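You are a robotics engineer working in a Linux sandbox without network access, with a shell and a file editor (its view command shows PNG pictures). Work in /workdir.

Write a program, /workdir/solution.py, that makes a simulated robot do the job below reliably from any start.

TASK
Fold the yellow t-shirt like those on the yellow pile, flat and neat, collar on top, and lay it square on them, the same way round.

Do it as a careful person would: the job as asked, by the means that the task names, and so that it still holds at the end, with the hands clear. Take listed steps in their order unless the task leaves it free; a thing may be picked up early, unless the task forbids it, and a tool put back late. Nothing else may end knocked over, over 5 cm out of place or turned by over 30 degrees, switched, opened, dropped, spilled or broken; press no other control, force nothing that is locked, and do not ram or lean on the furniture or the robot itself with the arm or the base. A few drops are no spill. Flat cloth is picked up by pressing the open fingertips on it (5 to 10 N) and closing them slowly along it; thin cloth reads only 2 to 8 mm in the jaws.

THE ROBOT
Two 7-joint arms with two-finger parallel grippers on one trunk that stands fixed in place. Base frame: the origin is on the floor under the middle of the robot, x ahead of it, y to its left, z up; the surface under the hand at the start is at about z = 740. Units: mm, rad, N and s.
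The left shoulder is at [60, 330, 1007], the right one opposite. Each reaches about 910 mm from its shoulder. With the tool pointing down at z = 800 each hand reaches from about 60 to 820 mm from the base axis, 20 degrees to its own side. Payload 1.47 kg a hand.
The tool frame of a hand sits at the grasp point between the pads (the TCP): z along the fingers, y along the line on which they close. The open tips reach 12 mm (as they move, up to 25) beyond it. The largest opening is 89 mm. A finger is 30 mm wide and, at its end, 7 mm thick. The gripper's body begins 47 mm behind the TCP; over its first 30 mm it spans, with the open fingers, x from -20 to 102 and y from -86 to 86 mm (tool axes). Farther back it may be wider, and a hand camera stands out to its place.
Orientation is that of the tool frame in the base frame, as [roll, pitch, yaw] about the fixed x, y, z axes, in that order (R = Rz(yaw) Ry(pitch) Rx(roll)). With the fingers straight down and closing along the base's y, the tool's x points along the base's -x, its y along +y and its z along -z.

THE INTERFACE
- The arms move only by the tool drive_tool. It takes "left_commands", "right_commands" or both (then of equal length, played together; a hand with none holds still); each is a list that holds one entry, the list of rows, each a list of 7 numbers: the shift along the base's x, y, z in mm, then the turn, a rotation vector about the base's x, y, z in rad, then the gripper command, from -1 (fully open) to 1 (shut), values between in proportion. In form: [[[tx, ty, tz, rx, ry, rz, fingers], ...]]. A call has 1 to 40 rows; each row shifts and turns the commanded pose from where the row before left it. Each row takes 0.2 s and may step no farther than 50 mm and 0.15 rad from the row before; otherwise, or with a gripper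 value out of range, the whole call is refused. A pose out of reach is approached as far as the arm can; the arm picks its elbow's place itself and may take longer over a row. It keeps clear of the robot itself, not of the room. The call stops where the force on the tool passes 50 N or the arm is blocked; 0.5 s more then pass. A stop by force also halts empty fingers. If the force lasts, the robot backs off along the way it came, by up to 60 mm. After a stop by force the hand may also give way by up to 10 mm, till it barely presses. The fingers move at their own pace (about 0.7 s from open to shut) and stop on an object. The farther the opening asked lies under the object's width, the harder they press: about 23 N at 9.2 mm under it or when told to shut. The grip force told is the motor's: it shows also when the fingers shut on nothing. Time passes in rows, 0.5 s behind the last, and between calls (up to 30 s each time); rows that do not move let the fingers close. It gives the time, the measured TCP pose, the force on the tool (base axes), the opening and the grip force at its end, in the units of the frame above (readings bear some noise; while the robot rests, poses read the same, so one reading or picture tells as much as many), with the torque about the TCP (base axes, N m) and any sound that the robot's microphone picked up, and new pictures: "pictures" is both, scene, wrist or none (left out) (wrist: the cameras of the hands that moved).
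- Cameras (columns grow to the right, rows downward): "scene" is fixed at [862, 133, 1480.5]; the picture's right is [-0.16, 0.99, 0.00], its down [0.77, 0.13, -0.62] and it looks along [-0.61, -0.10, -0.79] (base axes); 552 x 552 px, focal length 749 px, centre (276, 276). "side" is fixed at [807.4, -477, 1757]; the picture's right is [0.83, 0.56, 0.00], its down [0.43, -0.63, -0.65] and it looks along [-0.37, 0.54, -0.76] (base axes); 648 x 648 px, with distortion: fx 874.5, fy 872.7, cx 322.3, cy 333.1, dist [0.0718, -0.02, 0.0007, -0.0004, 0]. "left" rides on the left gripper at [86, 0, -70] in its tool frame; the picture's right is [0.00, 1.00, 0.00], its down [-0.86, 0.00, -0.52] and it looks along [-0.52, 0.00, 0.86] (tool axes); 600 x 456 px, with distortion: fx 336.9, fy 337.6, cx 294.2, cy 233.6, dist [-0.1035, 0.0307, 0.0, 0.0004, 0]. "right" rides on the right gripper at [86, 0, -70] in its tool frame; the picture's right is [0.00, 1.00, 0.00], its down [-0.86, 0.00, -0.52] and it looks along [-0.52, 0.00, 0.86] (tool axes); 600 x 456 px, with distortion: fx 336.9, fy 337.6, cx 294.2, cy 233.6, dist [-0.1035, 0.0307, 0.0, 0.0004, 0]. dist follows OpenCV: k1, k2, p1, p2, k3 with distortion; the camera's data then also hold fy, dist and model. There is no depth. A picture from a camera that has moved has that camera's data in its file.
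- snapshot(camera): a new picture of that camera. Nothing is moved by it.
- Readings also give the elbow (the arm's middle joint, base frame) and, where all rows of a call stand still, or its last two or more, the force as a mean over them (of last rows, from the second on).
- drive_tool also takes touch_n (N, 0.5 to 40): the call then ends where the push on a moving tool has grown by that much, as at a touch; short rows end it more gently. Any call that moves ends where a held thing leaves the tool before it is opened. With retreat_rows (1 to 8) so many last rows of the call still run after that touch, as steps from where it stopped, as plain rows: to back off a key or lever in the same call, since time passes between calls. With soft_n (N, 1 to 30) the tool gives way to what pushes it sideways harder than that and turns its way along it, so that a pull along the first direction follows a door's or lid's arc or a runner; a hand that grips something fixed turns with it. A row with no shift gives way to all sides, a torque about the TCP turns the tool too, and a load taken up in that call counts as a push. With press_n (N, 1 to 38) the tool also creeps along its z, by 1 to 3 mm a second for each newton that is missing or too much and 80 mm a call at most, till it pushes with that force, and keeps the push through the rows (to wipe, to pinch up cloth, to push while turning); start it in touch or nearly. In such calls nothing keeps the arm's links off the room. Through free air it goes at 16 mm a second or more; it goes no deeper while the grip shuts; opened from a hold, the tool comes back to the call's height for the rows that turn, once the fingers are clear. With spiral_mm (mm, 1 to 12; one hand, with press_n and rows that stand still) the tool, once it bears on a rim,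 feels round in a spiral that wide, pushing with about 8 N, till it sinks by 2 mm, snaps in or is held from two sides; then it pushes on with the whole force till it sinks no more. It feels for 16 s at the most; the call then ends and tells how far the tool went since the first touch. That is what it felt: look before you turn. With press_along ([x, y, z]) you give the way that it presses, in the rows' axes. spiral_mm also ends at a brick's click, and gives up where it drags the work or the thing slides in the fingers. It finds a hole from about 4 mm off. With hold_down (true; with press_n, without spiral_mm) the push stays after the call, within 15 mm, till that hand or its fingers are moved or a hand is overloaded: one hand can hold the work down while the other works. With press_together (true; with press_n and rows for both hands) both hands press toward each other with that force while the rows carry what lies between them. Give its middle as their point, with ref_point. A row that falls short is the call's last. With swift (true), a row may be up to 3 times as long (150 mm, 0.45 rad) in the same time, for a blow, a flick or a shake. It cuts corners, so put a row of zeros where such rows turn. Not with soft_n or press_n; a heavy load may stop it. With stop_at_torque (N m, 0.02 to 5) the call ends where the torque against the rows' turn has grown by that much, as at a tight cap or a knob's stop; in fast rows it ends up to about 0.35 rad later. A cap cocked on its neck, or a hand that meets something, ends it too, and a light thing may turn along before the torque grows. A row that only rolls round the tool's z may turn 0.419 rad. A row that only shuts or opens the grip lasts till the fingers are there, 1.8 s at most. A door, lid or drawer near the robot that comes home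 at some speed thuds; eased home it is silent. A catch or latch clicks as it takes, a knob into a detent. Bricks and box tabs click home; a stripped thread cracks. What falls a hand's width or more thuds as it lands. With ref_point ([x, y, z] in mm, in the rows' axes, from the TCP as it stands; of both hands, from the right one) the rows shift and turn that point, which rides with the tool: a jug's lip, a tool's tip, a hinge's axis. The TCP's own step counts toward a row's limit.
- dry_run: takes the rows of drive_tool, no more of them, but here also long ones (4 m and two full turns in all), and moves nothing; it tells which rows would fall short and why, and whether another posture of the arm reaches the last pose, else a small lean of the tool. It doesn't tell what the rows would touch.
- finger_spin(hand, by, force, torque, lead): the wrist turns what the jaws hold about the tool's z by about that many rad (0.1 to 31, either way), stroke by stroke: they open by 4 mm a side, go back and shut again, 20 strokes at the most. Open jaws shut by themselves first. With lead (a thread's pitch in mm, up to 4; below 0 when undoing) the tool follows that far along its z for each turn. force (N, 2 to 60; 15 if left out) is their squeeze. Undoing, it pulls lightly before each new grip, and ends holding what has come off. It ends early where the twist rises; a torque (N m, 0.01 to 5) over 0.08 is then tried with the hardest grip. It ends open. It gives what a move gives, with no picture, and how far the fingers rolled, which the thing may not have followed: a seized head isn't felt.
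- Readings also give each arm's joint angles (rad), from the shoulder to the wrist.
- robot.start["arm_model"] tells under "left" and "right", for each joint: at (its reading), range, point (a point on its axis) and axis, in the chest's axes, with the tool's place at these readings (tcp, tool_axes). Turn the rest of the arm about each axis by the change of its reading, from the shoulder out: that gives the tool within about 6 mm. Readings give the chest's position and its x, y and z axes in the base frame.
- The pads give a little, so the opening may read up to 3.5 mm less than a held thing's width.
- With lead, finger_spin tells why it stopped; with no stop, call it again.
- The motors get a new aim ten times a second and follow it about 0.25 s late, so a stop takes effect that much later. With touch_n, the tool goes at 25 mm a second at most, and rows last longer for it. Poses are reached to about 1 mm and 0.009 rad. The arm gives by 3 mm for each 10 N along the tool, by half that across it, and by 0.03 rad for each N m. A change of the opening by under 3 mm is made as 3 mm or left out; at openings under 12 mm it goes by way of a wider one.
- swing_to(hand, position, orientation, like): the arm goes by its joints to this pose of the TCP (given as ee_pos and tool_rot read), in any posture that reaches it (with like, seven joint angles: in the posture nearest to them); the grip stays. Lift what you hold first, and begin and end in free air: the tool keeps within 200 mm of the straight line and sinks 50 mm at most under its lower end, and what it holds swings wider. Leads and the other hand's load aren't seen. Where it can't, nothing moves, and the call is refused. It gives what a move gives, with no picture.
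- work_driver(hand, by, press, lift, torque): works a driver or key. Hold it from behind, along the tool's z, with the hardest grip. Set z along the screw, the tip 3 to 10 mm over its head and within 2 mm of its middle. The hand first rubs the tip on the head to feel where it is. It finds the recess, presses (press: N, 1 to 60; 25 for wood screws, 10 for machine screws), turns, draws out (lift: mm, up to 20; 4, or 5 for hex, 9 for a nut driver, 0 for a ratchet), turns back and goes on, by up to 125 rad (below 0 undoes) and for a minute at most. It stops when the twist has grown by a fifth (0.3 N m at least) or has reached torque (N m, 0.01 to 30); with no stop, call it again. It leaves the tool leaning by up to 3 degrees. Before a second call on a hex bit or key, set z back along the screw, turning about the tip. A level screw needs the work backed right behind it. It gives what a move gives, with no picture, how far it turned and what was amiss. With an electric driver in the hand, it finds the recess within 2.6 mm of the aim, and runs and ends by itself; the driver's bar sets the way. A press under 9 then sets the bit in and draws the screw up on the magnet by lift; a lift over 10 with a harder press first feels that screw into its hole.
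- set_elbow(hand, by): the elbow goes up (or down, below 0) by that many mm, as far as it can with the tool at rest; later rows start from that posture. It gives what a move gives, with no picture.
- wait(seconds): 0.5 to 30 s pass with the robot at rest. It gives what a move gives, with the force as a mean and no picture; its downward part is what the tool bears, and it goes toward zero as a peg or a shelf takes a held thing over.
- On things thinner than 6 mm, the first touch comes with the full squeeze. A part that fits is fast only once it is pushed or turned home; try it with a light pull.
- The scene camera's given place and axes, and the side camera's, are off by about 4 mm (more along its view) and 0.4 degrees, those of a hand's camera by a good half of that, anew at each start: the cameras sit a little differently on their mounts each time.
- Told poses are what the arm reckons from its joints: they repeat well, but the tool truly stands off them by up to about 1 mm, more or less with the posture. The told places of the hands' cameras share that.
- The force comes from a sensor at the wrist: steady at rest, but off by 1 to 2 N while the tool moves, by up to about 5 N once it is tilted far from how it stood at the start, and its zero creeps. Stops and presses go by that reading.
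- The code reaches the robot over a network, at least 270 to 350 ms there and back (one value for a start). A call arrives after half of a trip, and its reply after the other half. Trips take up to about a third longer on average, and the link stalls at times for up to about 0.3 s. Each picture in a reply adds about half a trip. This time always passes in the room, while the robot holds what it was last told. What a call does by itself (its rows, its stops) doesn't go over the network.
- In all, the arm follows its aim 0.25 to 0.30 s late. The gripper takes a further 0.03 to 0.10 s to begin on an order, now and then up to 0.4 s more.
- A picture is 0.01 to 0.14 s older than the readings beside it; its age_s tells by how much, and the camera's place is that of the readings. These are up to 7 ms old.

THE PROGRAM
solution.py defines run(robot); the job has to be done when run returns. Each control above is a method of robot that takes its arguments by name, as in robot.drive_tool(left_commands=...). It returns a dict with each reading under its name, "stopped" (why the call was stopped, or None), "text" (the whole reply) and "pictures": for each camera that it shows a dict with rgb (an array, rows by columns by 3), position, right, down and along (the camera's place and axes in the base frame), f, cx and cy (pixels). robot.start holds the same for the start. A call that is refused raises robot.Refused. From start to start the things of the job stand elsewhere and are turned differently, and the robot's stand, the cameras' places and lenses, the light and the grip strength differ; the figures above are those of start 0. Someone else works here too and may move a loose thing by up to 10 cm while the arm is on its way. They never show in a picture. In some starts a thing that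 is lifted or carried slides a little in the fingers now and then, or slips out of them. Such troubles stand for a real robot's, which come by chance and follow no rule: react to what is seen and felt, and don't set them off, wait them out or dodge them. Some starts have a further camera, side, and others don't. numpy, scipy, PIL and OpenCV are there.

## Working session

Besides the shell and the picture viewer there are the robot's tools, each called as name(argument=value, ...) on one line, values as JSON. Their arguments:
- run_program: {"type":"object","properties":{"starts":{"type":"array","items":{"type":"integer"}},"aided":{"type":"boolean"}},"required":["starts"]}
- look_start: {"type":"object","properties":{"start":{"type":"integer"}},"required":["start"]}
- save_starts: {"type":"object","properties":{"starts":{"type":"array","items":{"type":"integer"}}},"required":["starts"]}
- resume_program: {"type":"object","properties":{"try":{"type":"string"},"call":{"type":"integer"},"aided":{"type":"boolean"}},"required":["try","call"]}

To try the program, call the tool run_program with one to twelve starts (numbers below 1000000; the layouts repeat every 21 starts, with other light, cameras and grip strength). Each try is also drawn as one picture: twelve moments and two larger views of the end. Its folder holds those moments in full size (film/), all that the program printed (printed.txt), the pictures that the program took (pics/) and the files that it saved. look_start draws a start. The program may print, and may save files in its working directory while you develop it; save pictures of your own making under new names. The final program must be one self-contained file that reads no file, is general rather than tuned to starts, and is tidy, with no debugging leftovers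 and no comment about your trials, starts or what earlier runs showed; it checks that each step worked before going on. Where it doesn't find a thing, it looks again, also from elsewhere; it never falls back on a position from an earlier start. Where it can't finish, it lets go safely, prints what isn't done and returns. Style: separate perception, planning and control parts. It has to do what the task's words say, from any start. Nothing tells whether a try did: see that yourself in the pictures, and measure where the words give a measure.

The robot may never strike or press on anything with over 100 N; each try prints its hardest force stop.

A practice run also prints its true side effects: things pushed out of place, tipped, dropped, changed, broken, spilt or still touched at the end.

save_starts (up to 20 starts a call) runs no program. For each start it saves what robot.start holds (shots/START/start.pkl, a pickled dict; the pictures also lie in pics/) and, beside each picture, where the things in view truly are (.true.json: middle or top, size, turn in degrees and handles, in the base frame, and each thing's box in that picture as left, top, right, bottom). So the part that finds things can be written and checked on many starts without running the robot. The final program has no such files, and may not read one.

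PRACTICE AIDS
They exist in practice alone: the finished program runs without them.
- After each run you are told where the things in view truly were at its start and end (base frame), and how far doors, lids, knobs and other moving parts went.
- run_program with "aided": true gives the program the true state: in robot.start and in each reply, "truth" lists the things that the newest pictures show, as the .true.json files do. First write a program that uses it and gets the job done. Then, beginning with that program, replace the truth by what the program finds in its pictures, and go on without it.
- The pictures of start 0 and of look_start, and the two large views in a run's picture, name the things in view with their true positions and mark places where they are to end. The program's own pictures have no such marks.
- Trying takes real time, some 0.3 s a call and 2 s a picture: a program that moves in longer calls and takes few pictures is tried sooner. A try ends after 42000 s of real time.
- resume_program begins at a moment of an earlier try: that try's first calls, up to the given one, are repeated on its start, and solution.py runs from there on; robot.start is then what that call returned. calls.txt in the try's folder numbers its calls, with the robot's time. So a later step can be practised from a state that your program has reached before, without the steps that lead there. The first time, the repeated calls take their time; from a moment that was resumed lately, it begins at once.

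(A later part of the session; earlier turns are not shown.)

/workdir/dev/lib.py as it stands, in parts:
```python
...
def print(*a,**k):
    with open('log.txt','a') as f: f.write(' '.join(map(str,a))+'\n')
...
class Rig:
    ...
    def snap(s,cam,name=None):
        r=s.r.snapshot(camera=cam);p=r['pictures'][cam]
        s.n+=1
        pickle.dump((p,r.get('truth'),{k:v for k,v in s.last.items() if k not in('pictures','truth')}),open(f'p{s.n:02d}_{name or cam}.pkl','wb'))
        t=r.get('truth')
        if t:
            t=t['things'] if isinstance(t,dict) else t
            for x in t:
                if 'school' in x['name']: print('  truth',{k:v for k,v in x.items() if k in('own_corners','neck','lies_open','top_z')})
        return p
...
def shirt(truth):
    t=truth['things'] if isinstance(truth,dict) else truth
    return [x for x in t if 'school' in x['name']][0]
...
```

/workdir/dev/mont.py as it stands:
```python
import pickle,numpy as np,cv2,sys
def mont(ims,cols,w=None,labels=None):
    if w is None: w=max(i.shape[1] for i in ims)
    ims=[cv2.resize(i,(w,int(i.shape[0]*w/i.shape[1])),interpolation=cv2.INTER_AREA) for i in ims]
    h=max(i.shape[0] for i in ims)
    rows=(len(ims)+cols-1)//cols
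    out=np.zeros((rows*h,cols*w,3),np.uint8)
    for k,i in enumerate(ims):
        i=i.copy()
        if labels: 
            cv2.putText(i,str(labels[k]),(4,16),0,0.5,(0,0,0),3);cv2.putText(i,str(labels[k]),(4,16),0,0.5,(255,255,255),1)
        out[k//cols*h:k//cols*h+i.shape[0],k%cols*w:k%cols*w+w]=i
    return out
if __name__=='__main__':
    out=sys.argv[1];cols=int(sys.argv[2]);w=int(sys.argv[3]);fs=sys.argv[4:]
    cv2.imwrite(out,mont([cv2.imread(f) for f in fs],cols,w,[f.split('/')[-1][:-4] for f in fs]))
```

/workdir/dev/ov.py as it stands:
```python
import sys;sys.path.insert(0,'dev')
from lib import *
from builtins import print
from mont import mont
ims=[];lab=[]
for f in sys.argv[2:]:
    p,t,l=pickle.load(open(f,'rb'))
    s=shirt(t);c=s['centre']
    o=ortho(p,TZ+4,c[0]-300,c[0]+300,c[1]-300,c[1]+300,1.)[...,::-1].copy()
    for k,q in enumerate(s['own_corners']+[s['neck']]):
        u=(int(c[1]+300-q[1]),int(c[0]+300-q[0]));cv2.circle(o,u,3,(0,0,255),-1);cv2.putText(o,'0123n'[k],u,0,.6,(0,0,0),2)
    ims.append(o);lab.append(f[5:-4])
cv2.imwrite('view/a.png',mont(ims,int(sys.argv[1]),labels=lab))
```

View /workdir/view/a.png

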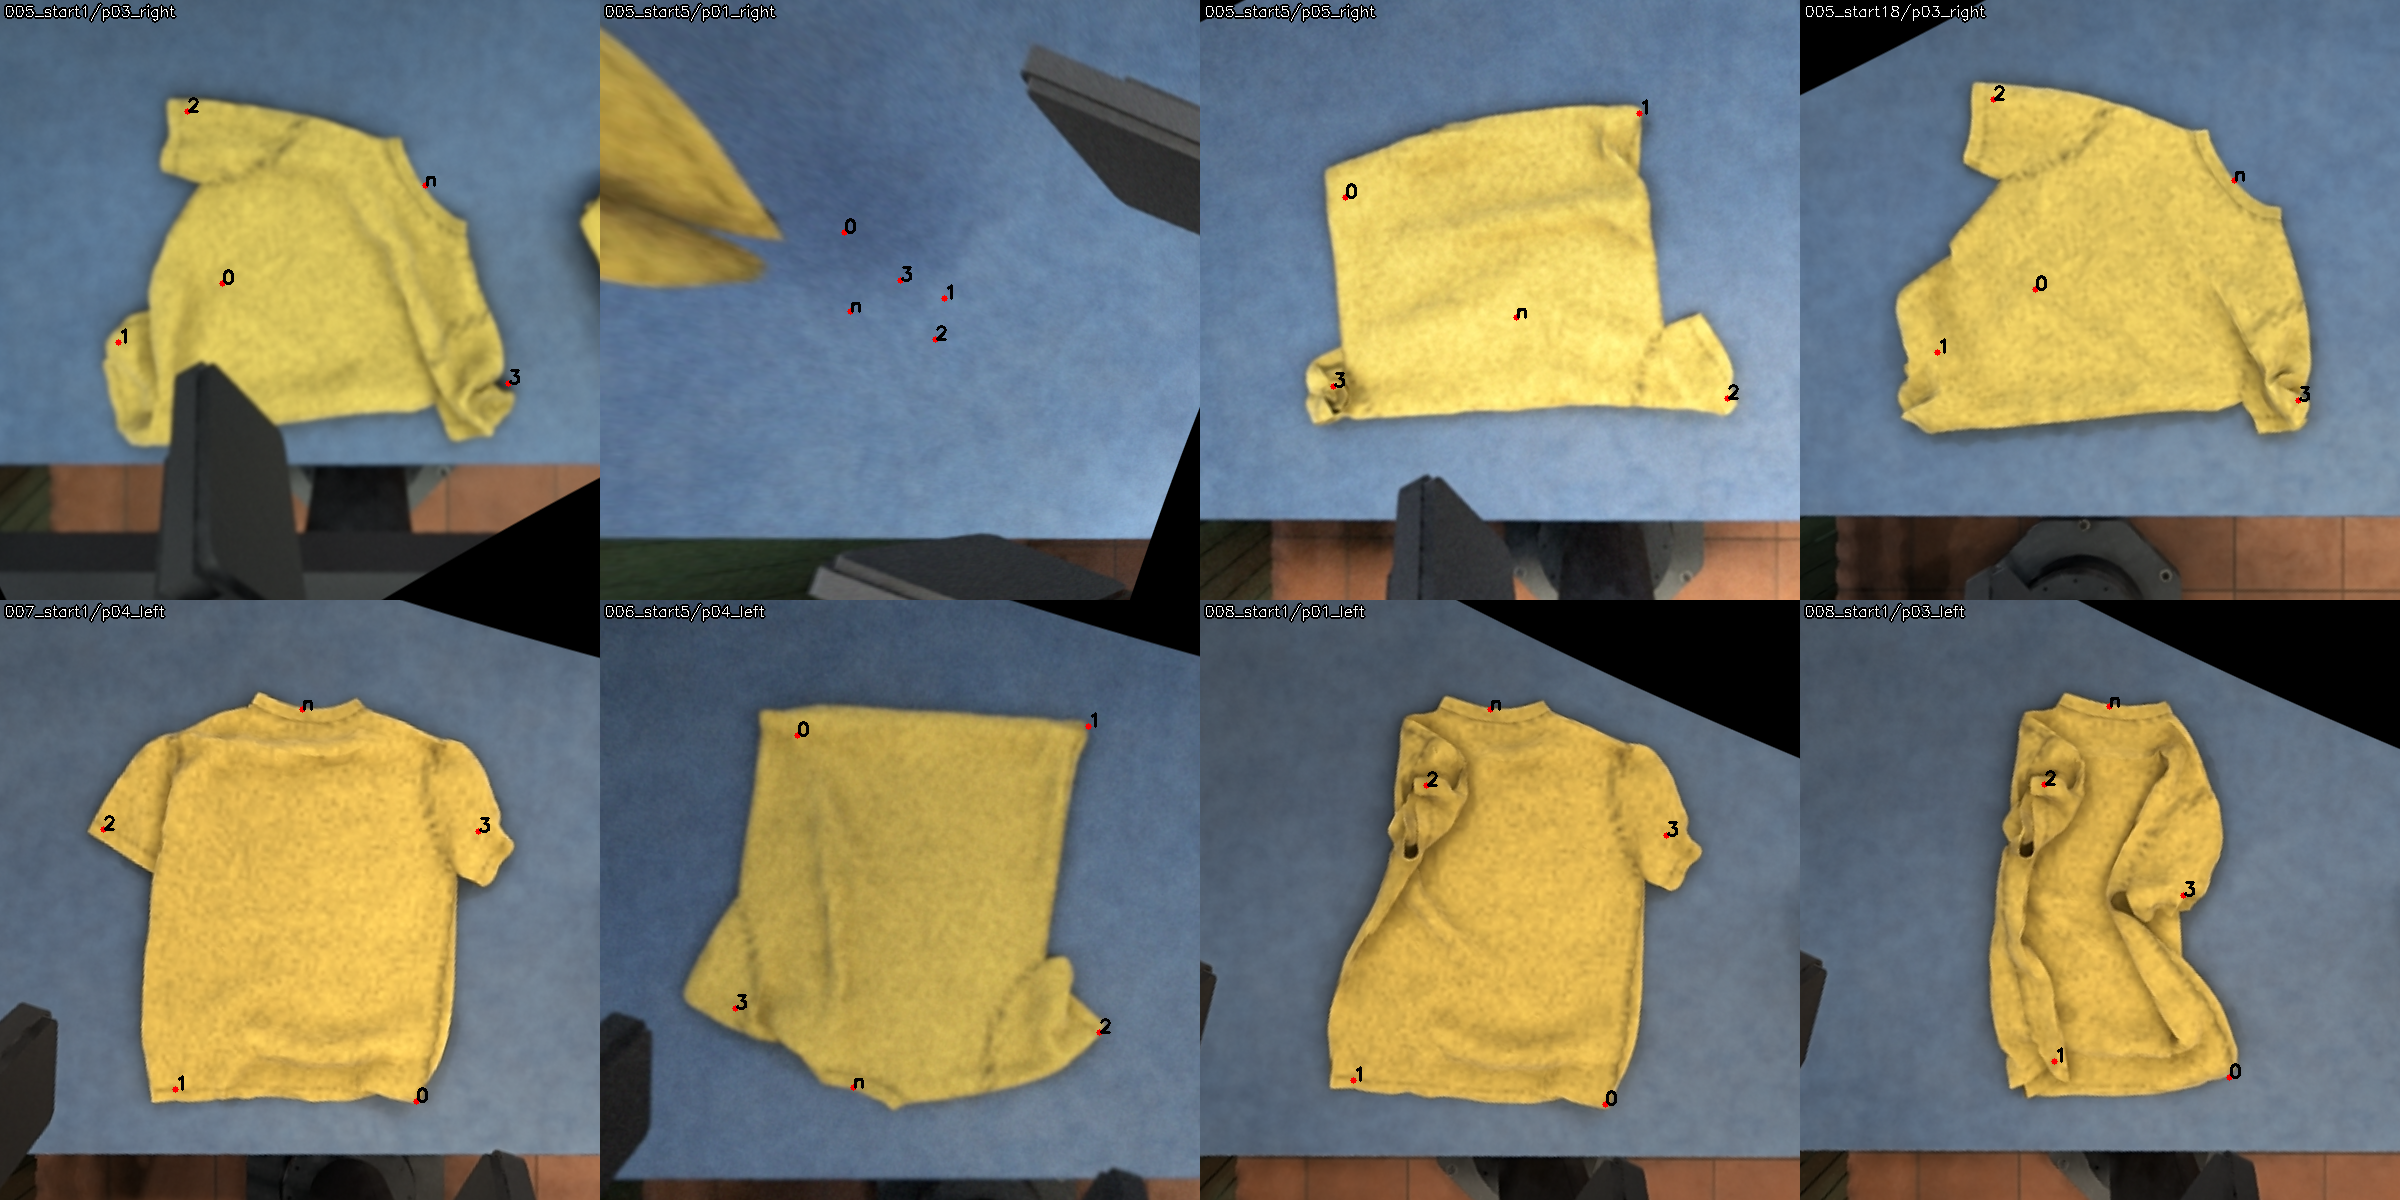

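```bash
mkdir -p /workdir/src && cd /workdir && cat > src/a_head.py <<'EOF'
"""Spread the crumpled t-shirt, fold it like those on the pile and lay it on them.

Points on the table are complex numbers, x + iy in the base frame, in mm.
A shirt's own frame has u across it and v towards its collar, written u + iv.
"""
from dataclasses import dataclass

import cv2
import numpy as np
from scipy import ndimage
from scipy.spatial import cKDTree
from scipy.spatial.transform import Rotation

HANDS = ("left", "right")
TABLE_Z = 740.0
PILE_HEIGHT = 41.0

# Right half of the flat shirt's outline, from the middle of the neck to the middle of the hem.
HALF_SHIRT = np.array([-17j, 25 - 13j, 43 - 5j, 53.5, 60 - 16j, 75 - 23j, 137 - 47j, 195 - 83j,
                       250 - 130j, 202 - 191j, 166 - 180j, 159 - 405j, -405j])
SHIRT_LENGTH = 405.0

# A folded shirt of the pile, about its middle, and the red bow printed on it.
PILE_HALF = 92 + 112j
BOW_PLACE = -3.0 - 11.0j
BOW_AREA = 1450.0


class Setback(Exception):
    """A step did not work; the job goes on from a fresh look at the shirt."""


# ======================================================================================
# Geometry
# ======================================================================================

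def unit(z):
    return z / np.maximum(np.abs(z), 1e-9)


def pairs(z):
    """Complex points as an array of (x, y)."""
    return np.stack([np.real(z), np.imag(z)], -1)


def in_space(z, height):
    """Complex points at a height over the table as an array of (x, y, z)."""
    return np.stack(np.broadcast_arrays(np.real(z), np.imag(z), TABLE_Z + height), -1)


def mirrored(z):
    """The same place on the other half of the shirt."""
    return -np.conj(z)


def box(half):
    """Corners of the rectangle about the origin that has this corner."""
    return np.array([half, mirrored(half), -half, np.conj(half)])


def resampled(line, step):
    """Evenly spaced points along a polyline."""
    run = np.concatenate([[0], np.cumsum(np.abs(np.diff(line)))])
    at = np.arange(0, run[-1], step)
    return np.interp(at, run, line.real) + 1j * np.interp(at, run, line.imag)


@dataclass
class Frame:
    """A place on the table: its origin and the direction of its u axis. Both may be arrays."""
    origin: complex
    turn: complex

    def world(self, local):
        return self.origin + self.turn * local

    def local(self, world):
        return (world - self.origin) / self.turn


def best_frame(local, world, weight=None):
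    """The frame that brings the local points nearest to the world points (over the last axis)."""
    weight = np.ones(np.shape(local)[-1]) if weight is None else weight
    a = np.average(local, -1, weight)
    b = np.average(world, -1, weight)
    turn = unit(np.sum(weight * np.conj(local - a[..., None]) * (world - b[..., None]), -1))
    return Frame(b - turn * a, turn)

EOF
cat > src/b_see.py <<'EOF'

# ======================================================================================
# Perception
# ======================================================================================

CELL = 2.0
MAP_CORNER = 100 - 1000j
MAP_SHAPE = (550, 1000)
MAP = MAP_CORNER + CELL * (np.arange(MAP_SHAPE[0])[:, None] + 1j * np.arange(MAP_SHAPE[1]))
STEP = 2.0  # spacing of the points of an outline


def cells(z):
    """Row and column of the map for points on the table."""
    z = (z - MAP_CORNER) / CELL
    return (np.clip(np.rint(np.real(z)).astype(int), 0, MAP_SHAPE[0] - 1),
            np.clip(np.rint(np.imag(z)).astype(int), 0, MAP_SHAPE[1] - 1))


def hull_mask(points):
    mask = np.zeros(MAP_SHAPE, np.uint8)
    corners = np.stack(cells(points)[::-1], -1).astype(np.int32)
    return cv2.fillConvexPoly(mask, cv2.convexHull(corners), 1) > 0


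def morphed(mask, operation, size):
    shape = cv2.getStructuringElement(cv2.MORPH_ELLIPSE, (size, size))
    return cv2.morphologyEx(mask.astype(np.uint8), operation, shape) > 0


def depth_in(mask):
    """How far each cell lies inside the mask, in mm; below zero outside it."""
    inner = cv2.distanceTransform(mask.astype(np.uint8), cv2.DIST_L2, 5)
    outer = cv2.distanceTransform((~mask).astype(np.uint8), cv2.DIST_L2, 5)
    return CELL * np.where(mask, inner - 0.5, 0.5 - outer)


def blobs(mask, least_area):
    """Connected parts of a mask, the largest first."""
    count, labels, stats, _ = cv2.connectedComponentsWithStats(mask.astype(np.uint8))
    areas = stats[1:, cv2.CC_STAT_AREA] * CELL ** 2
    return [labels == i + 1 for i in np.argsort(-areas) if areas[i] >= least_area]


class Photo:
    """A hand camera's picture, which can be laid out on the map at any height over the table."""

    def __init__(self, picture, tcp, axes, opening):
        self.picture = picture
        self.eye = np.asarray(picture["position"], float)
        self.rgb = cv2.GaussianBlur(picture["rgb"].astype(np.float32), (0, 0), 0.7)
        self.clear = np.ones(self.rgb.shape[:2], np.uint8)
        tip = finger_reach(opening) + 3
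        for side in (-1, 1):
            finger = [(x, side * (opening / 2 + y), z) for x in (-18, 18)
                      for y, z in ((-4, tip), (12, tip), (-4, -55), (48, -55), (48, -30))]
            outline = cv2.convexHull(self.pixels(tcp + np.array(finger) @ axes.T).astype(np.int32))
            cv2.fillConvexPoly(self.clear, outline, 0)

    def pixels(self, points):
        p = self.picture
        ray = points - self.eye
        depth = np.maximum(ray @ p["along"], 1.0)
        x = np.clip(ray @ p["right"] / depth, -1.4, 1.4)
        y = np.clip(ray @ p["down"] / depth, -1.4, 1.4)
        k1, k2, p1, p2, k3 = p.get("dist", np.zeros(5))
        r2 = x * x + y * y
        gain = 1 + r2 * (k1 + r2 * (k2 + r2 * k3))
        column = p["f"] * (x * gain + 2 * p1 * x * y + p2 * (r2 + 2 * x * x)) + p["cx"]
        row = p.get("fy", p["f"]) * (y * gain + p1 * (r2 + 2 * y * y) + 2 * p2 * x * y) + p["cy"]
        return np.stack([column, row], -1).astype(np.float32)

    def top_view(self, height):
        at = self.pixels(in_space(MAP, height))
        return TopView(cv2.remap(self.rgb, at, None, cv2.INTER_LINEAR, borderMode=cv2.BORDER_REPLICATE),
                       cv2.remap(self.clear, at, None, cv2.INTER_NEAREST) > 0)

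    def hidden_by(self, corners, height):
        """The part of the table that a block with these corners covers or hides."""
        foot = self.eye[0] + 1j * self.eye[1]
        above = self.eye[2] - TABLE_Z
        return hull_mask(np.concatenate([corners, foot + (corners - foot) * above / (above - height)]))


class TopView:
    """Colours on the map, sorted into yellow cloth, red print and blue table."""

    def __init__(self, rgb, seen):
        self.rgb, self.seen = rgb, seen
        r, g, b = np.moveaxis(rgb, -1, 0) + 1.0
        warmth = (r - b) / (r + b)
        warm = seen & (warmth > 0.15) & (r > 45)
        self.yellow = warm & (g > 0.7 * r) & (g < 1.08 * r)
        self.red = warm & (g < 0.62 * r)
        self.blue = seen & (warmth < -0.05) & (b > g) & (b > 45)


class Table:
    """The part of the table top that has been seen so far."""

    def __init__(self):
        self.top = np.zeros(MAP_SHAPE, bool)
        self.margins = None

    def add(self, view):
        for part in blobs(morphed(view.blue, cv2.MORPH_OPEN, 11), 60000)[:1]:
            self.top = hull_mask(MAP[morphed(self.top | part, cv2.MORPH_GRADIENT, 3) & (self.top | part)])
            self.margins = depth_in(self.top)

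    def margin(self, points):
        """How far points lie inside the table's edge."""
        return self.margins[cells(points)]


def find_piles(photo, table):
    """Frames of all that looks like the pile's top shirt: a whole bow on a rectangle of cloth."""
    view = photo.top_view(PILE_HEIGHT)
    found = []
    for bow in blobs(morphed(view.red & table.top, cv2.MORPH_CLOSE, 3), 0.7 * BOW_AREA):
        points = MAP[bow]
        if len(points) * CELL ** 2 > 1.35 * BOW_AREA or not view.seen[morphed(bow, cv2.MORPH_DILATE, 5)].all():
            continue
        across = np.sqrt(unit(np.mean((points - points.mean()) ** 2)))
        frames = [Frame(points.mean() - turn * BOW_PLACE, turn) for turn in (across, -across)]
        lettering = (np.arange(-50, 51, 2)[:, None] + 1j * np.arange(-84, -50, 2)).ravel()
        if not all(view.seen[cells(frame.world(lettering))].mean() > 0.9 for frame in frames):
            continue
        frame = min(frames, key=lambda f: np.percentile(view.rgb[cells(f.world(lettering))][:, 0], 25))
        rim = np.append(box(PILE_HALF), PILE_HALF)
        inside, outside = (cells(frame.world(resampled(rim * scale, 4))) for scale in (0.75, 1.35))
        if view.blue[inside].mean() < 0.03 and view.yellow[outside].mean() < 0.45:
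            found.append(frame)
    return found


class Cloth:
    """The loose shirt as it lies on the table, from one or more pictures."""

    def __init__(self, photos, table, pile):
        cloth, red, known, behind_pile = (np.zeros(MAP_SHAPE, bool) for _ in range(4))
        self.rgb = np.zeros(MAP_SHAPE + (3,), np.float32)
        for photo in photos:
            view = photo.top_view(4.0)
            hidden = photo.hidden_by(pile.world(box(PILE_HALF + 12 + 12j)), PILE_HEIGHT)
            new = view.seen & ~hidden & ~known
            cloth |= new & view.yellow
            red |= new & view.red & table.top
            self.rgb[new] = view.rgb[new]
            known |= new
            behind_pile |= hidden
        parts = blobs(morphed(cloth & (table.margins > -40), cv2.MORPH_OPEN, 3), 6000)
        parts = [part for part in parts if table.top[part].mean() > 0.4]
        self.found = bool(parts)
        if not self.found:
            return
        self.mask = ndimage.binary_fill_holes(morphed(parts[0] | (red & hull_mask(MAP[parts[0]])), cv2.MORPH_CLOSE, 3))
        self.depths = depth_in(self.mask)
        self.area = self.mask.sum() * CELL ** 2
        self.middle = MAP[self.mask].mean()
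        self.print_area = (red & self.mask).sum() * CELL ** 2
        self.unseen = MAP[morphed(self.mask, cv2.MORPH_DILATE, 5) & ~known & ~behind_pile]
        self.outline = self.traced()
        self.tree = cKDTree(pairs(self.outline))

    def traced(self):
        """The outline, clockwise as seen from above."""
        contours, _ = cv2.findContours(self.mask.astype(np.uint8), cv2.RETR_EXTERNAL, cv2.CHAIN_APPROX_NONE)
        columns, rows = max(contours, key=len)[:, 0].T
        line = ndimage.gaussian_filter1d(MAP[rows, columns], 1.0, mode="wrap")
        if np.sum(np.imag(np.conj(line) * np.roll(line, -1))) > 0:
            line = line[::-1]
        line = line + 0.5j * CELL * unit(np.roll(line, -1) - np.roll(line, 1))
        return resampled(np.append(line, line[0]), STEP)

    def depth(self, points):
        """How far points lie inside the outline."""
        return self.depths[cells(points)]

    def nearest(self, points):
        """Indices of the outline's points that are nearest to these."""
        return self.tree.query(pairs(points))[1]

    def along(self, index, run=0.0):
        """The outline's point so many mm clockwise from the one with this index."""
        return self.outline[(index + np.rint(np.divide(run, STEP)).astype(int)) % len(self.outline)]

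    def inward(self, index, span=16.0):
        """The direction into the cloth at a point of the outline."""
        return -1j * unit(self.along(index, span) - self.along(index, -span))

    def tips(self):
        """Indices of the corners that stand out of the outline."""
        index = np.arange(len(self.outline))
        before, after = self.outline - self.along(index, -36), self.along(index, 36) - self.outline
        bend = -np.angle(after / before)
        peaks = bend == ndimage.maximum_filter1d(bend, 25, mode="wrap")
        return index[peaks & (bend > 0.7)]

    def settle(self, shape, frame, slack=6.0):
        """Move a frame so that its shape lies on the outline; gives the frame and the gaps left."""
        for _ in range(20):
            target = self.along(self.nearest(frame.world(shape)))
            gaps = np.abs(target - frame.world(shape))
            frame = best_frame(shape, target, 1 / (1 + (gaps / slack) ** 2))
        return frame, gaps

    def match(self, shape):
        """Where a stretch of the shirt's outline shows best; gives its frame and the misfit."""
        index = np.arange(len(self.outline))[:, None]
        runs = self.along(index, STEP * np.arange(len(shape)))
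        frames = best_frame(shape, runs)
        misfit = np.abs(frames.origin[:, None] + frames.turn[:, None] * shape - runs).mean(1)
        dips = np.flatnonzero(misfit == ndimage.minimum_filter1d(misfit, 15, mode="wrap"))
        fits = [self.settle(shape, Frame(frames.origin[i], frames.turn[i]))
                for i in dips[np.argsort(misfit[dips])[:5]]]
        frame, gaps = min(fits, key=lambda fit: np.mean(fit[1] ** 2))
        return frame, float(np.sqrt(np.mean(gaps ** 2)))


def both_halves(half):
    """A stretch of outline from the right half of it, which begins on the shirt's middle line."""
    return np.concatenate([mirrored(half[:0:-1]), half])


SHIRT_SHAPE = both_halves(resampled(HALF_SHIRT, STEP))
COLLAR_SHAPE = both_halves(resampled(HALF_SHIRT, STEP)[:55])
HEM_SHAPE = both_halves(resampled(HALF_SHIRT[::-1], STEP)[:110])[::-1]

EOF
cat > dev/t_see.py <<'EOF'
import sys,pickle,glob,time
sys.path.insert(0,'dev')
exec(open('src/a_head.py').read()+open('src/b_see.py').read())
from mont import mont
def finger_reach(w): return np.sqrt(55**2-(w/2-9)**2)-30
def load(f):
    p,t,l=pickle.load(open(f,'rb'))
    h=min(HANDS,key=lambda h:np.linalg.norm(np.array(l[h+'_ee_pos'])-p['position']))
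    return Photo(p,np.array(l[h+'_ee_pos']),Rotation.from_euler('xyz',l[h+'_tool_rot']).as_matrix(),l[h+'_gripper_width']),t
def things(t): return t['things'] if isinstance(t,dict) else t
if __name__=='__main__':
  ims=[]
  for d in sorted(glob.glob('runs/009_*')):
    ph=[load(f) for f in sorted(glob.glob(d+'/p0*.pkl'))]
    T=Table();t0=time.time()
    for p,_ in ph: T.add(p.top_view(0))
    tp=[x for x in things(ph[2][1]) if 'folded' in x['name'] and x['centre'][2]>765][0]
    tf=Frame(tp['centre'][0]+1j*tp['centre'][1],np.exp(1j*np.radians(tp.get('turn',tp.get('yaw',0)))))
    out=[]
    for p,_ in ph:
        fs=find_piles(p,T);out.append([(np.round(tf.local(f.origin),1),round(float(np.degrees(np.angle(f.turn/tf.turn))),1)) for f in fs])
    pile=find_piles(ph[2][0],T)[0]
    c=Cloth([ph[3][0]],T,pile)
    P=MAP[T.top]
    print(d[5:],out,'table',P.real.min(),P.real.max(),P.imag.min(),P.imag.max(),'area',c.area,len(c.unseen),round(time.time()-t0,1))
    im=np.clip(c.rgb,0,255).astype(np.uint8)[...,::-1].copy()
    im[morphed(T.top,cv2.MORPH_GRADIENT,3)]=(255,255,255)
    im[cells(c.outline)]=(0,0,255)
    for i in c.tips(): cv2.circle(im,tuple(int(v) for v in cells(c.along(i))[::-1]),4,(0,0,0),-1)
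    ims.append(im[::-1,::-1].copy())
  print(tp)
  cv2.imwrite('view/a.png',mont(ims,3,660))
EOF
python dev/t_see.py; python - <<'EOF'
import pickle
s=pickle.load(open('/workdir/shots/0/start.pkl','rb'))
print(s['arm_model']['left'])
EOF
```

```text
009_start0 [[], [(np.complex128(-12-26.1j), 179.2)], [(np.complex128(-10.5-24.4j), -180.0)], []] table 364.0 1024.0 -626.0 744.0 area 35960.0 0 0.4
009_start10 [[(np.complex128(-14.2-24.4j), -179.9)], [(np.complex128(-7.8-20.9j), -178.7)], [(np.complex128(-9.5-22.9j), 180.0)], [(np.complex128(-14.2-25.3j), 179.1)]] table 266.0 916.0 -378.0 874.0 area 35420.0 0 0.4
009_start12 [[(np.complex128(-8.6-24.7j), 179.9)], [(np.complex128(-6.8-21.9j), 179.7)], [(np.complex128(-9.8-21.9j), -178.8)], [(np.complex128(-10-24.7j), 179.4)]] table 366.0 1010.0 -378.0 850.0 area 35848.0 0 0.4
009_start13 [[], [(np.complex128(-11.3-20.7j), -178.7)], [(np.complex128(-8.9-21.2j), -179.4)], []] table 218.0 886.0 -674.0 698.0 area 35460.0 0 0.6
009_start15 [[(np.complex128(-13.6-16.1j), -178.6)], [(np.complex128(-9.4-23.4j), -179.2)], [(np.complex128(-9.8-21.9j), -178.6)], []] table 218.0 944.0 -474.0 870.0 area 34156.0 0 0.7
009_start17 [[], [(np.complex128(-9.7-20.4j), -179.8)], [(np.complex128(-7.6-20.2j), 179.3)], []] table 220.0 906.0 -882.0 502.0 area 35552.0 0 0.6
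009_start18 [[], [(np.complex128(-11.4-24.4j), 179.7)], [(np.complex128(-8.4-21.8j), -178.7)], []] table 414.0 1190.0 -878.0 498.0 area 35960.0 0 0.4
009_start19 [[(np.complex128(-7.9-5.3j), -0.4)], [(np.complex128(-6.2-20.2j), -179.0)], [(np.complex128(-8.6-22.1j), -179.7)], [(np.complex128(-15.1-24.3j), -179.6)]] table 422.0 1104.0 -378.0 844.0 area 32884.0 0 0.4
009_start2 [[], [(np.complex128(-7-28.2j), 179.7)], [(np.complex128(-7.4-27.5j), -179.4)], [(np.complex128(-13.4-20.7j), -179.9)]] table 262.0 1000.0 -636.0 748.0 area 35380.0 0 0.4
009_start3 [[], [(np.complex128(-5.6-21.1j), -179.3)], [(np.complex128(-5.1-21.1j), -178.8)], []] table 416.0 1060.0 -686.0 702.0 area 35532.0 0 0.4
009_start4 [[(np.complex128(-9.3-25.1j), 178.4)], [(np.complex128(-9.2-23.4j), -179.6)], [(np.complex128(-10.5-23.8j), 179.6)], [(np.complex128(-8.7-24.7j), 179.3)]] table 416.0 1022.0 -376.0 846.0 area 36108.0 0 0.4
009_start6 [[(np.complex128(-19.1-23.2j), 179.4)], [(np.complex128(-4.5-21.6j), -179.0)], [(np.complex128(-7.4-21.6j), -179.2)], [(np.complex128(-11.2-0.4j), -0.6)]] table 318.0 930.0 -432.0 868.0 area 35348.0 0 0.4
{'name': 'folded yellow t-shirt', 'centre': [587.0, -122.0, 771.0], 'size': [189.0, 229.0, 21.0], 'yaw': -121.0, 'tilt': 0, 'foot_top_z': [761.0, 782.0]}
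{'at': [0.63006, -0.43773, -0.27227, 2.12354, -0.11502, 1.44269, -2.74436], 'range': [[-3.05433, 3.05433], [-2.02458, 2.05949], [-3.05433, 3.05433], [-0.05236, 3.15905], [-3.05433, 3.05433], [-1.65806, 3.10669], [-3.05433, 3.05433]], 'point': [[60.0, 330.0, 0.0], [60.0, 330.0, 0.0], [-40.4, 403.2, 265.4], [5.0, 387.6, 286.8], [330.7, 260.6, 319.3], [330.7, 260.6, 319.3], [400.8, 231.2, 222.3]], 'axis': [[0.0, 0.0, -1.0], [0.5892, 0.808, 0.0], [0.3426, -0.2498, -0.9057], [0.3706, 0.9218, -0.114], [-0.9146, 0.3836, 0.128], [0.3867, 0.9222, -0.0002], [0.0002, 0.0002, 1.0]], 'slides': [False, False, False, False, False, False, False], 'tcp': [400.8, 231.2, 72.5], 'tool_axes': [[-1.0, -0.0001, 0.0002], [-0.0001, 1.0, -0.0002], [-0.0002, -0.0002, -1.0]]}
```

View /workdir/view/a.png

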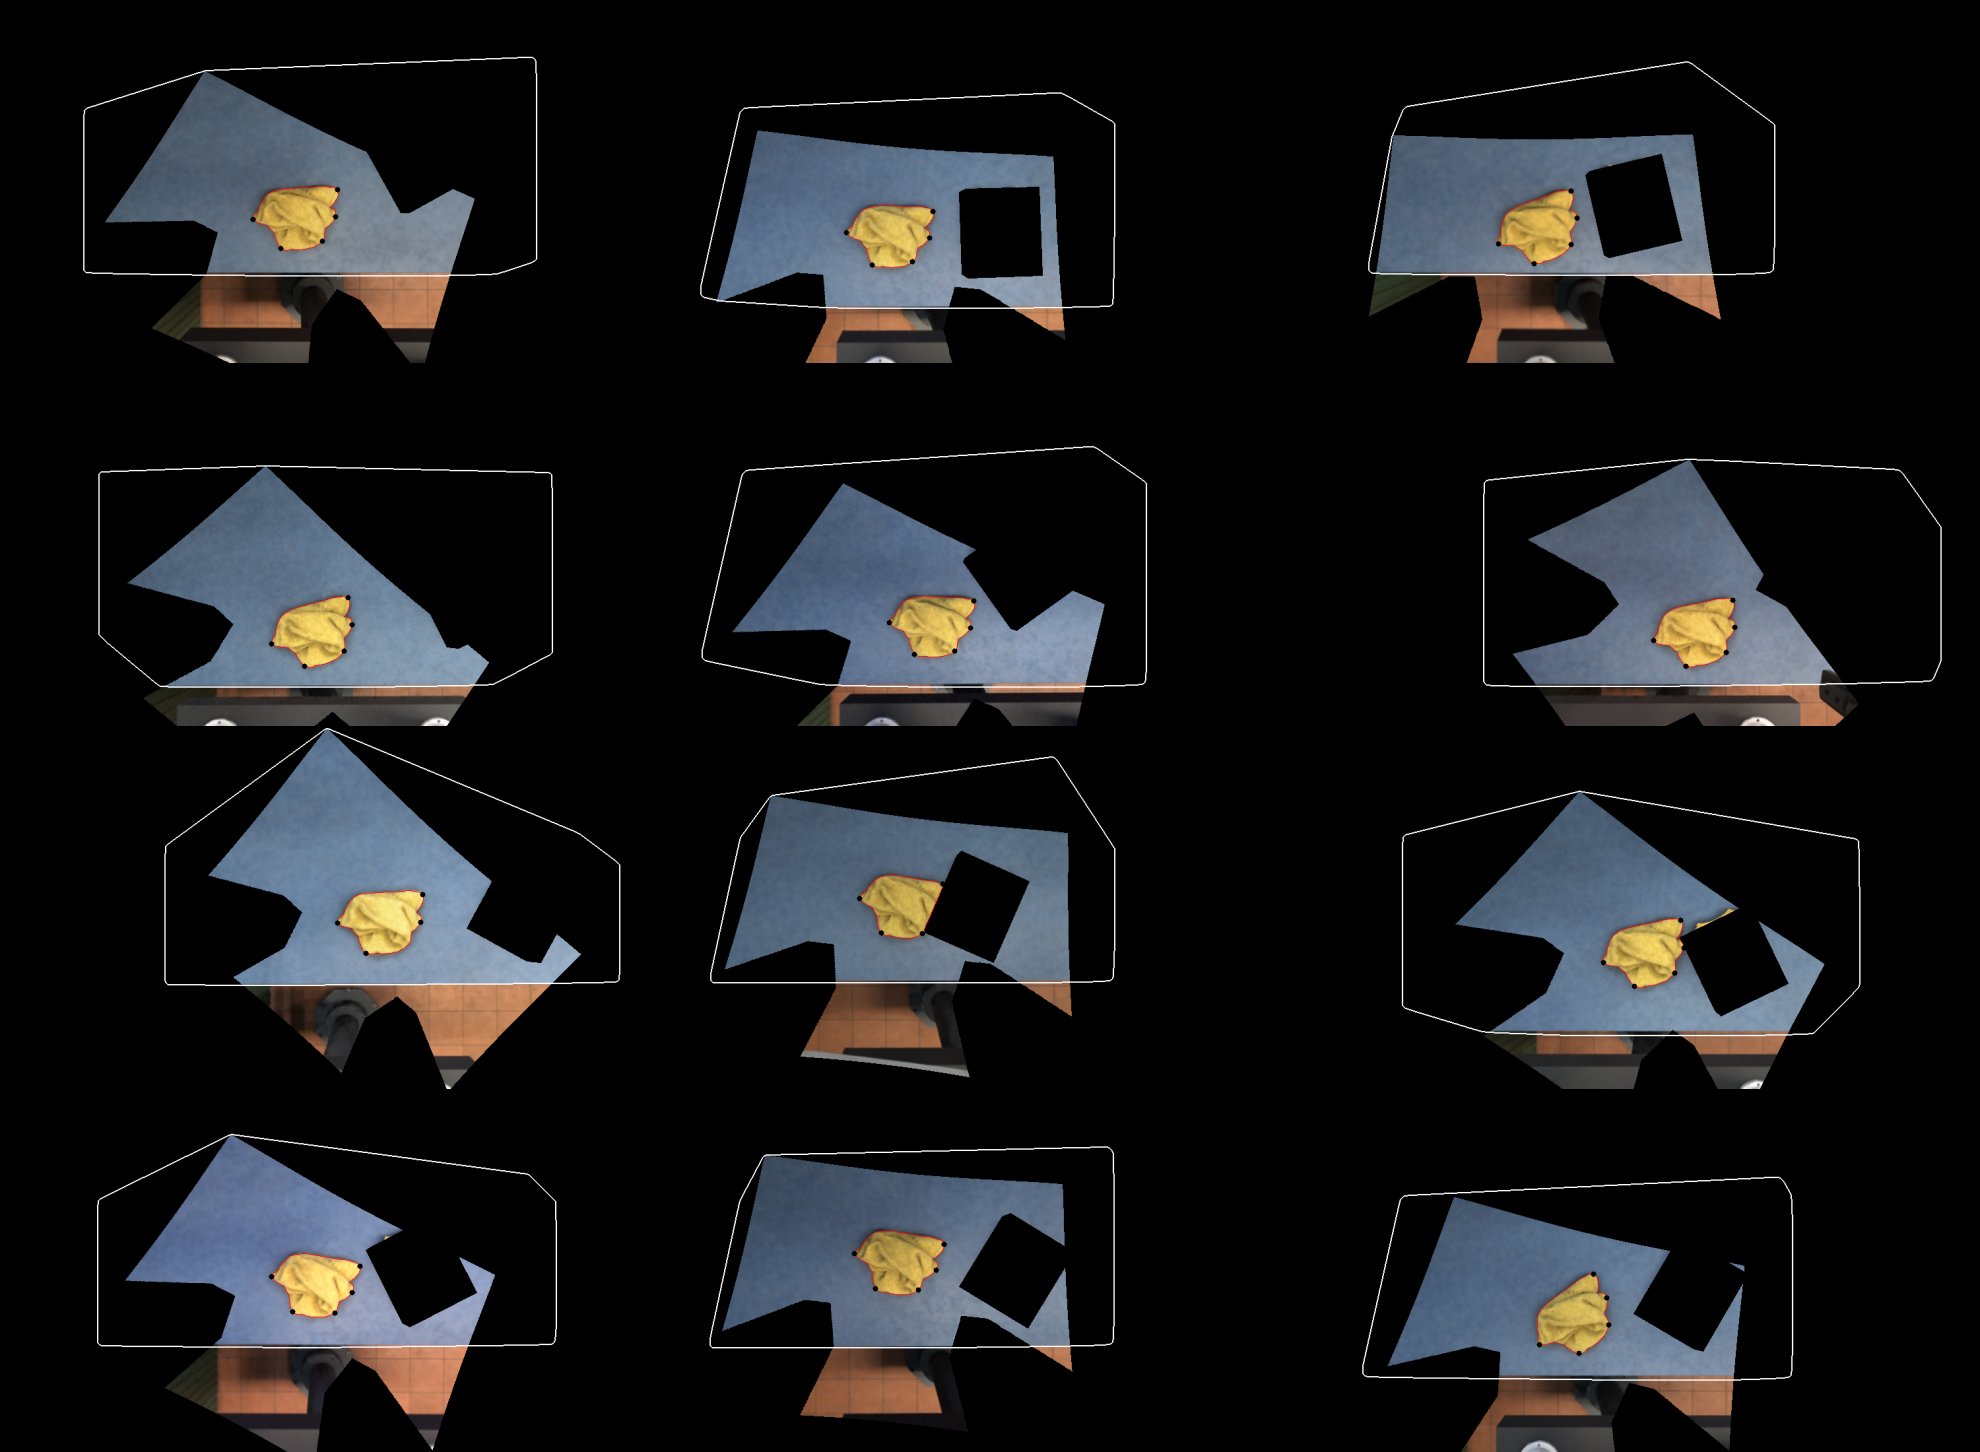

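```bash
cd /workdir && cat > dev/t_pile.py <<'EOF'
exec(open('dev/t_see.py').read().split("if __name__")[0])
ims=[]
for d in sorted(glob.glob('runs/009_*')):
    p,t=load(d+'/p03_pile.pkl')
    tp=[x for x in things(t) if 'folded' in x['name'] and x['centre'][2]>765][0]
    tf=Frame(tp['centre'][0]+1j*tp['centre'][1],np.exp(1j*np.radians(tp['yaw'])))
    L=np.arange(-130,130)[None,:]+1j*np.arange(140,-140,-1)[:,None]
    at=p.pixels(in_space(tf.world(L),41))
    im=cv2.remap(p.rgb,at,None,1)
    r,g,b=np.moveaxis(im,-1,0)
    band=lambda A,v0,v1:A[140-v1:140-v0,80:175]
    print(d[9:],[ (np.percentile(band(g/r,*v),80).round(3),np.percentile(band((r-b)/(r+b),*v),20).round(3)) for v in((-90,-55),(32,67))])
    im=im.astype(np.uint8)[...,::-1].copy()
    cv2.rectangle(im,(130-94,140-114),(130+94,140+114),(255,255,255),1)
    ims.append(im)
cv2.imwrite('view/a.png',mont(ims,6))
EOF
python dev/t_pile.py
```

```text
start0 [(np.float32(0.889), np.float32(0.403)), (np.float32(0.869), np.float32(0.446))]
start10 [(np.float32(0.89), np.float32(0.385)), (np.float32(0.866), np.float32(0.424))]
start12 [(np.float32(0.847), np.float32(0.425)), (np.float32(0.831), np.float32(0.467))]
start13 [(np.float32(0.883), np.float32(0.403)), (np.float32(0.865), np.float32(0.443))]
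start15 [(np.float32(0.833), np.float32(0.432)), (np.float32(0.816), np.float32(0.474))]
start17 [(np.float32(0.821), np.float32(0.447)), (np.float32(0.805), np.float32(0.487))]
start18 [(np.float32(0.888), np.float32(0.39)), (np.float32(0.871), np.float32(0.426))]
start19 [(np.float32(0.837), np.float32(0.447)), (np.float32(0.826), np.float32(0.48))]
start2 [(np.float32(0.865), np.float32(0.417)), (np.float32(0.851), np.float32(0.45))]
start3 [(np.float32(0.888), np.float32(0.371)), (np.float32(0.873), np.float32(0.407))]
start4 [(np.float32(0.847), np.float32(0.425)), (np.float32(0.83), np.float32(0.464))]
start6 [(np.float32(0.853), np.float32(0.419)), (np.float32(0.839), np.float32(0.456))]
```

View /workdir/view/a.png

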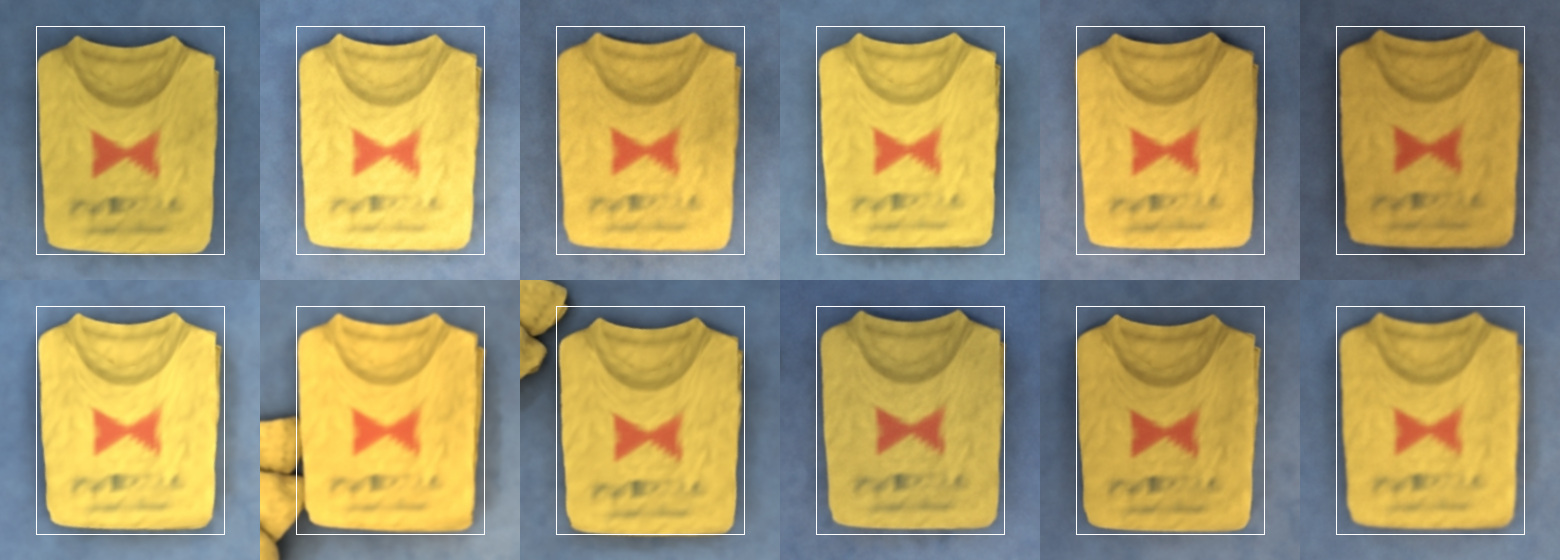

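```bash
cd /workdir && python - <<'EOF'
s=open('src/b_see.py').read()
s=s.replace("""        warmth = (r - b) / (r + b)
        warm = seen & (warmth > 0.15) & (r > 45)""","""        self.warmth = (r - b) / (r + b)
        warm = seen & (self.warmth > 0.15) & (r > 45)""").replace("seen & (warmth < -0.05)","seen & (self.warmth < -0.05)")
s=s.replace("np.percentile(view.rgb[cells(f.world(lettering))][:, 0], 25)","np.percentile(view.warmth[cells(f.world(lettering))], 15)")
s=s.replace("1j * np.arange(-84, -50, 2)","1j * np.arange(-76, -52, 2)")
open('src/b_see.py','w').write(s)
EOF
python dev/t_see.py | sed 's/np.complex128//g' | cut -c1-150; python dev/ov.py 5 runs/005_start{0,13,17}/p03_right.pkl runs/005_start{7,16}/p02_right.pkl; python dev/mont.py view/a.png 1 1800 view/a.png
```

```text
009_start0 [[], [((-5.7-4.2j), -0.8)], [((-4.5-2.4j), 0.0)], []] table 364.0 1024.0 -626.0 744.0 area 35960.0 0 0.5
009_start10 [[((-8.3-2.4j), 0.1)], [((-2.3+1.2j), 1.3)], [((-3.5-0.9j), -0.0)], [((-14.2-25.3j), 179.1)]] table 266.0 916.0 -378.0 874.0 area 35420.0 
009_start12 [[((-2.6-2.7j), -0.1)], [((-0.7+0j), -0.3)], [((-4.2+0.2j), 1.2)], [((-3.8-2.7j), -0.6)]] table 366.0 1010.0 -378.0 850.0 area 35848.0 0 0
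009_start13 [[], [((-5.8+1.5j), 1.3)], [((-3.1+0.9j), 0.6)], []] table 218.0 886.0 -674.0 698.0 area 35460.0 0 0.4
009_start15 [[((-8.2+6j), 1.4)], [((-3.7-1.3j), 0.8)], [((-4.4+0.3j), 1.4)], []] table 218.0 944.0 -474.0 870.0 area 34156.0 0 0.4
009_start17 [[], [((-3.8+1.6j), 0.2)], [((-1.3+1.7j), -0.7)], []] table 220.0 906.0 -882.0 502.0 area 35552.0 0 0.4
009_start18 [[], [((-5.3-2.4j), -0.3)], [((-2.9+0.4j), 1.3)], []] table 414.0 1190.0 -878.0 498.0 area 35960.0 0 0.5
009_start19 [[((-7.9-5.3j), -0.4)], [((-0.6+1.9j), 1.0)], [((-2.7-0.1j), 0.3)], [((-9.2-2.3j), 0.4)]] table 422.0 1104.0 -378.0 844.0 area 33620.0 0 0
009_start2 [[], [((-0.9-6.3j), -0.3)], [((-1.7-5.5j), 0.6)], [((-7.4+1.3j), 0.1)]] table 262.0 1000.0 -636.0 748.0 area 35320.0 0 0.4
009_start3 [[], [((0.2+0.9j), 0.7)], [((0.4+1j), 1.2)], []] table 416.0 1060.0 -686.0 702.0 area 35532.0 0 0.4
009_start4 [[((-2.7-3.3j), -1.6)], [((-3.4-1.3j), 0.4)], [((-4.4-1.8j), -0.4)], [((-2.5-2.7j), -0.7)]] table 416.0 1022.0 -376.0 846.0 area 36108.0 0 
009_start6 [[((-12.9-1.3j), -0.6)], [((1.2+0.5j), 1.0)], [((-1.7+0.5j), 0.8)], [((-11.2-0.4j), -0.6)]] table 318.0 930.0 -432.0 868.0 area 35348.0 0 0
{'name': 'folded yellow t-shirt', 'centre': [587.0, -122.0, 771.0], 'size': [189.0, 229.0, 21.0], 'yaw': -121.0, 'tilt': 0, 'foot_top_z': [761.0, 782.
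```

View /workdir/view/a.png

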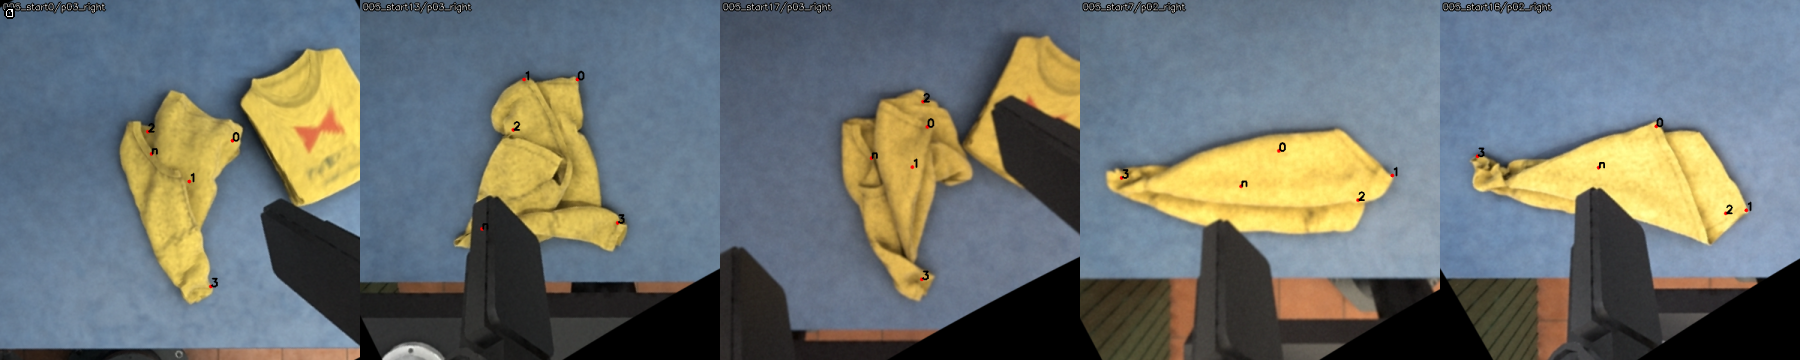

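```bash
cd /workdir && sed -i 's/BOW_PLACE = -3.0 - 11.0j/BOW_PLACE = -5.0 - 11.0j/' src/a_head.py && cat > dev/t_tip.py <<'EOF'
exec(open('dev/t_see.py').read().split("if __name__")[0])
ims=[]
for d in sorted(glob.glob('runs/009_*')):
    ph=[load(f) for f in sorted(glob.glob(d+'/p0*.pkl'))]
    T=Table()
    for p,_ in ph: T.add(p.top_view(0))
    pile=find_piles(ph[2][0],T)[0]
    c=Cloth([ph[3][0]],T,pile)
    t=c.along(c.tips())-c.middle
    ax=np.sqrt(unit(np.mean((MAP[c.mask]-c.middle)**2)))
    t1=t[np.argmax(abs(t))]
    print(d[9:],'axis',round(np.degrees(np.angle(ax/t1))),[(round(abs(x)),round(np.degrees(np.angle(x/t1))),round(abs(x-t1))) for x in sorted(t,key=lambda x:np.angle(x/t1)%6.283)])
    s=[x for x in things(ph[3][1]) if 'school' in x['name']][0]
    L=np.arange(-170,170,.5)[None,:]+1j*np.arange(170,-170,-.5)[:,None]
    F=Frame(c.middle,unit(t1)/np.exp(.6j))
    im=cv2.remap(ph[3][0].rgb,ph[3][0].pixels(in_space(F.world(L),10)),None,cv2.INTER_CUBIC).clip(0,255).astype(np.uint8)[...,::-1].copy()
    for k,q in enumerate(s['own_corners']+[s['neck']]):
        z=F.local(q[0]+1j*q[1]);u=(int(2*(z.real+170)),int(2*(170-z.imag)));cv2.circle(im,u,3,(0,0,255),-1);cv2.putText(im,'0123n'[k],u,0,.8,(0,0,0),2)
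    ims.append(im)
cv2.imwrite('view/a.png',mont(ims[:2],2))
EOF
python dev/t_tip.py
```

```text
start0 axis -20 [(142, 0, 0), (138, 152, 271), (114, -152, 247), (106, -80, 161), (114, -35, 82)]
start10 axis -20 [(141, 0, 0), (138, 150, 270), (112, -151, 245), (106, -83, 166), (113, -35, 81)]
start12 axis -21 [(142, 0, 0), (137, 151, 270), (113, -150, 246), (106, -80, 162), (114, -36, 83)]
start13 axis -21 [(141, 0, 0), (138, 150, 270), (112, -152, 246), (105, -80, 162), (113, -36, 83)]
start15 axis -22 [(139, 0, 0), (136, 149, 265), (110, -152, 242), (104, -83, 163), (111, -36, 83)]
start17 axis -20 [(141, 0, 0), (138, 150, 270), (112, -151, 245), (106, -79, 159), (112, -35, 82)]
start18 axis -21 [(141, 0, 0), (140, 151, 271), (114, -151, 247), (113, -37, 84)]
start19 axis -24 [(140, 0, 0), (133, 148, 263), (110, -152, 243), (106, -81, 163)]
start2 axis -22 [(141, 0, 0), (136, 150, 268), (111, -152, 245), (105, -81, 162), (114, -36, 83)]
start3 axis -21 [(138, 151, 271), (112, -151, 246), (106, -80, 161), (113, -36, 83), (142, 0, 0)]
start4 axis -19 [(143, 0, 0), (140, 152, 274), (113, -151, 247), (106, -78, 159), (114, -35, 82)]
start6 axis -21 [(142, 0, 0), (137, 151, 270), (112, -151, 245), (106, -81, 162), (113, -36, 83)]
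```

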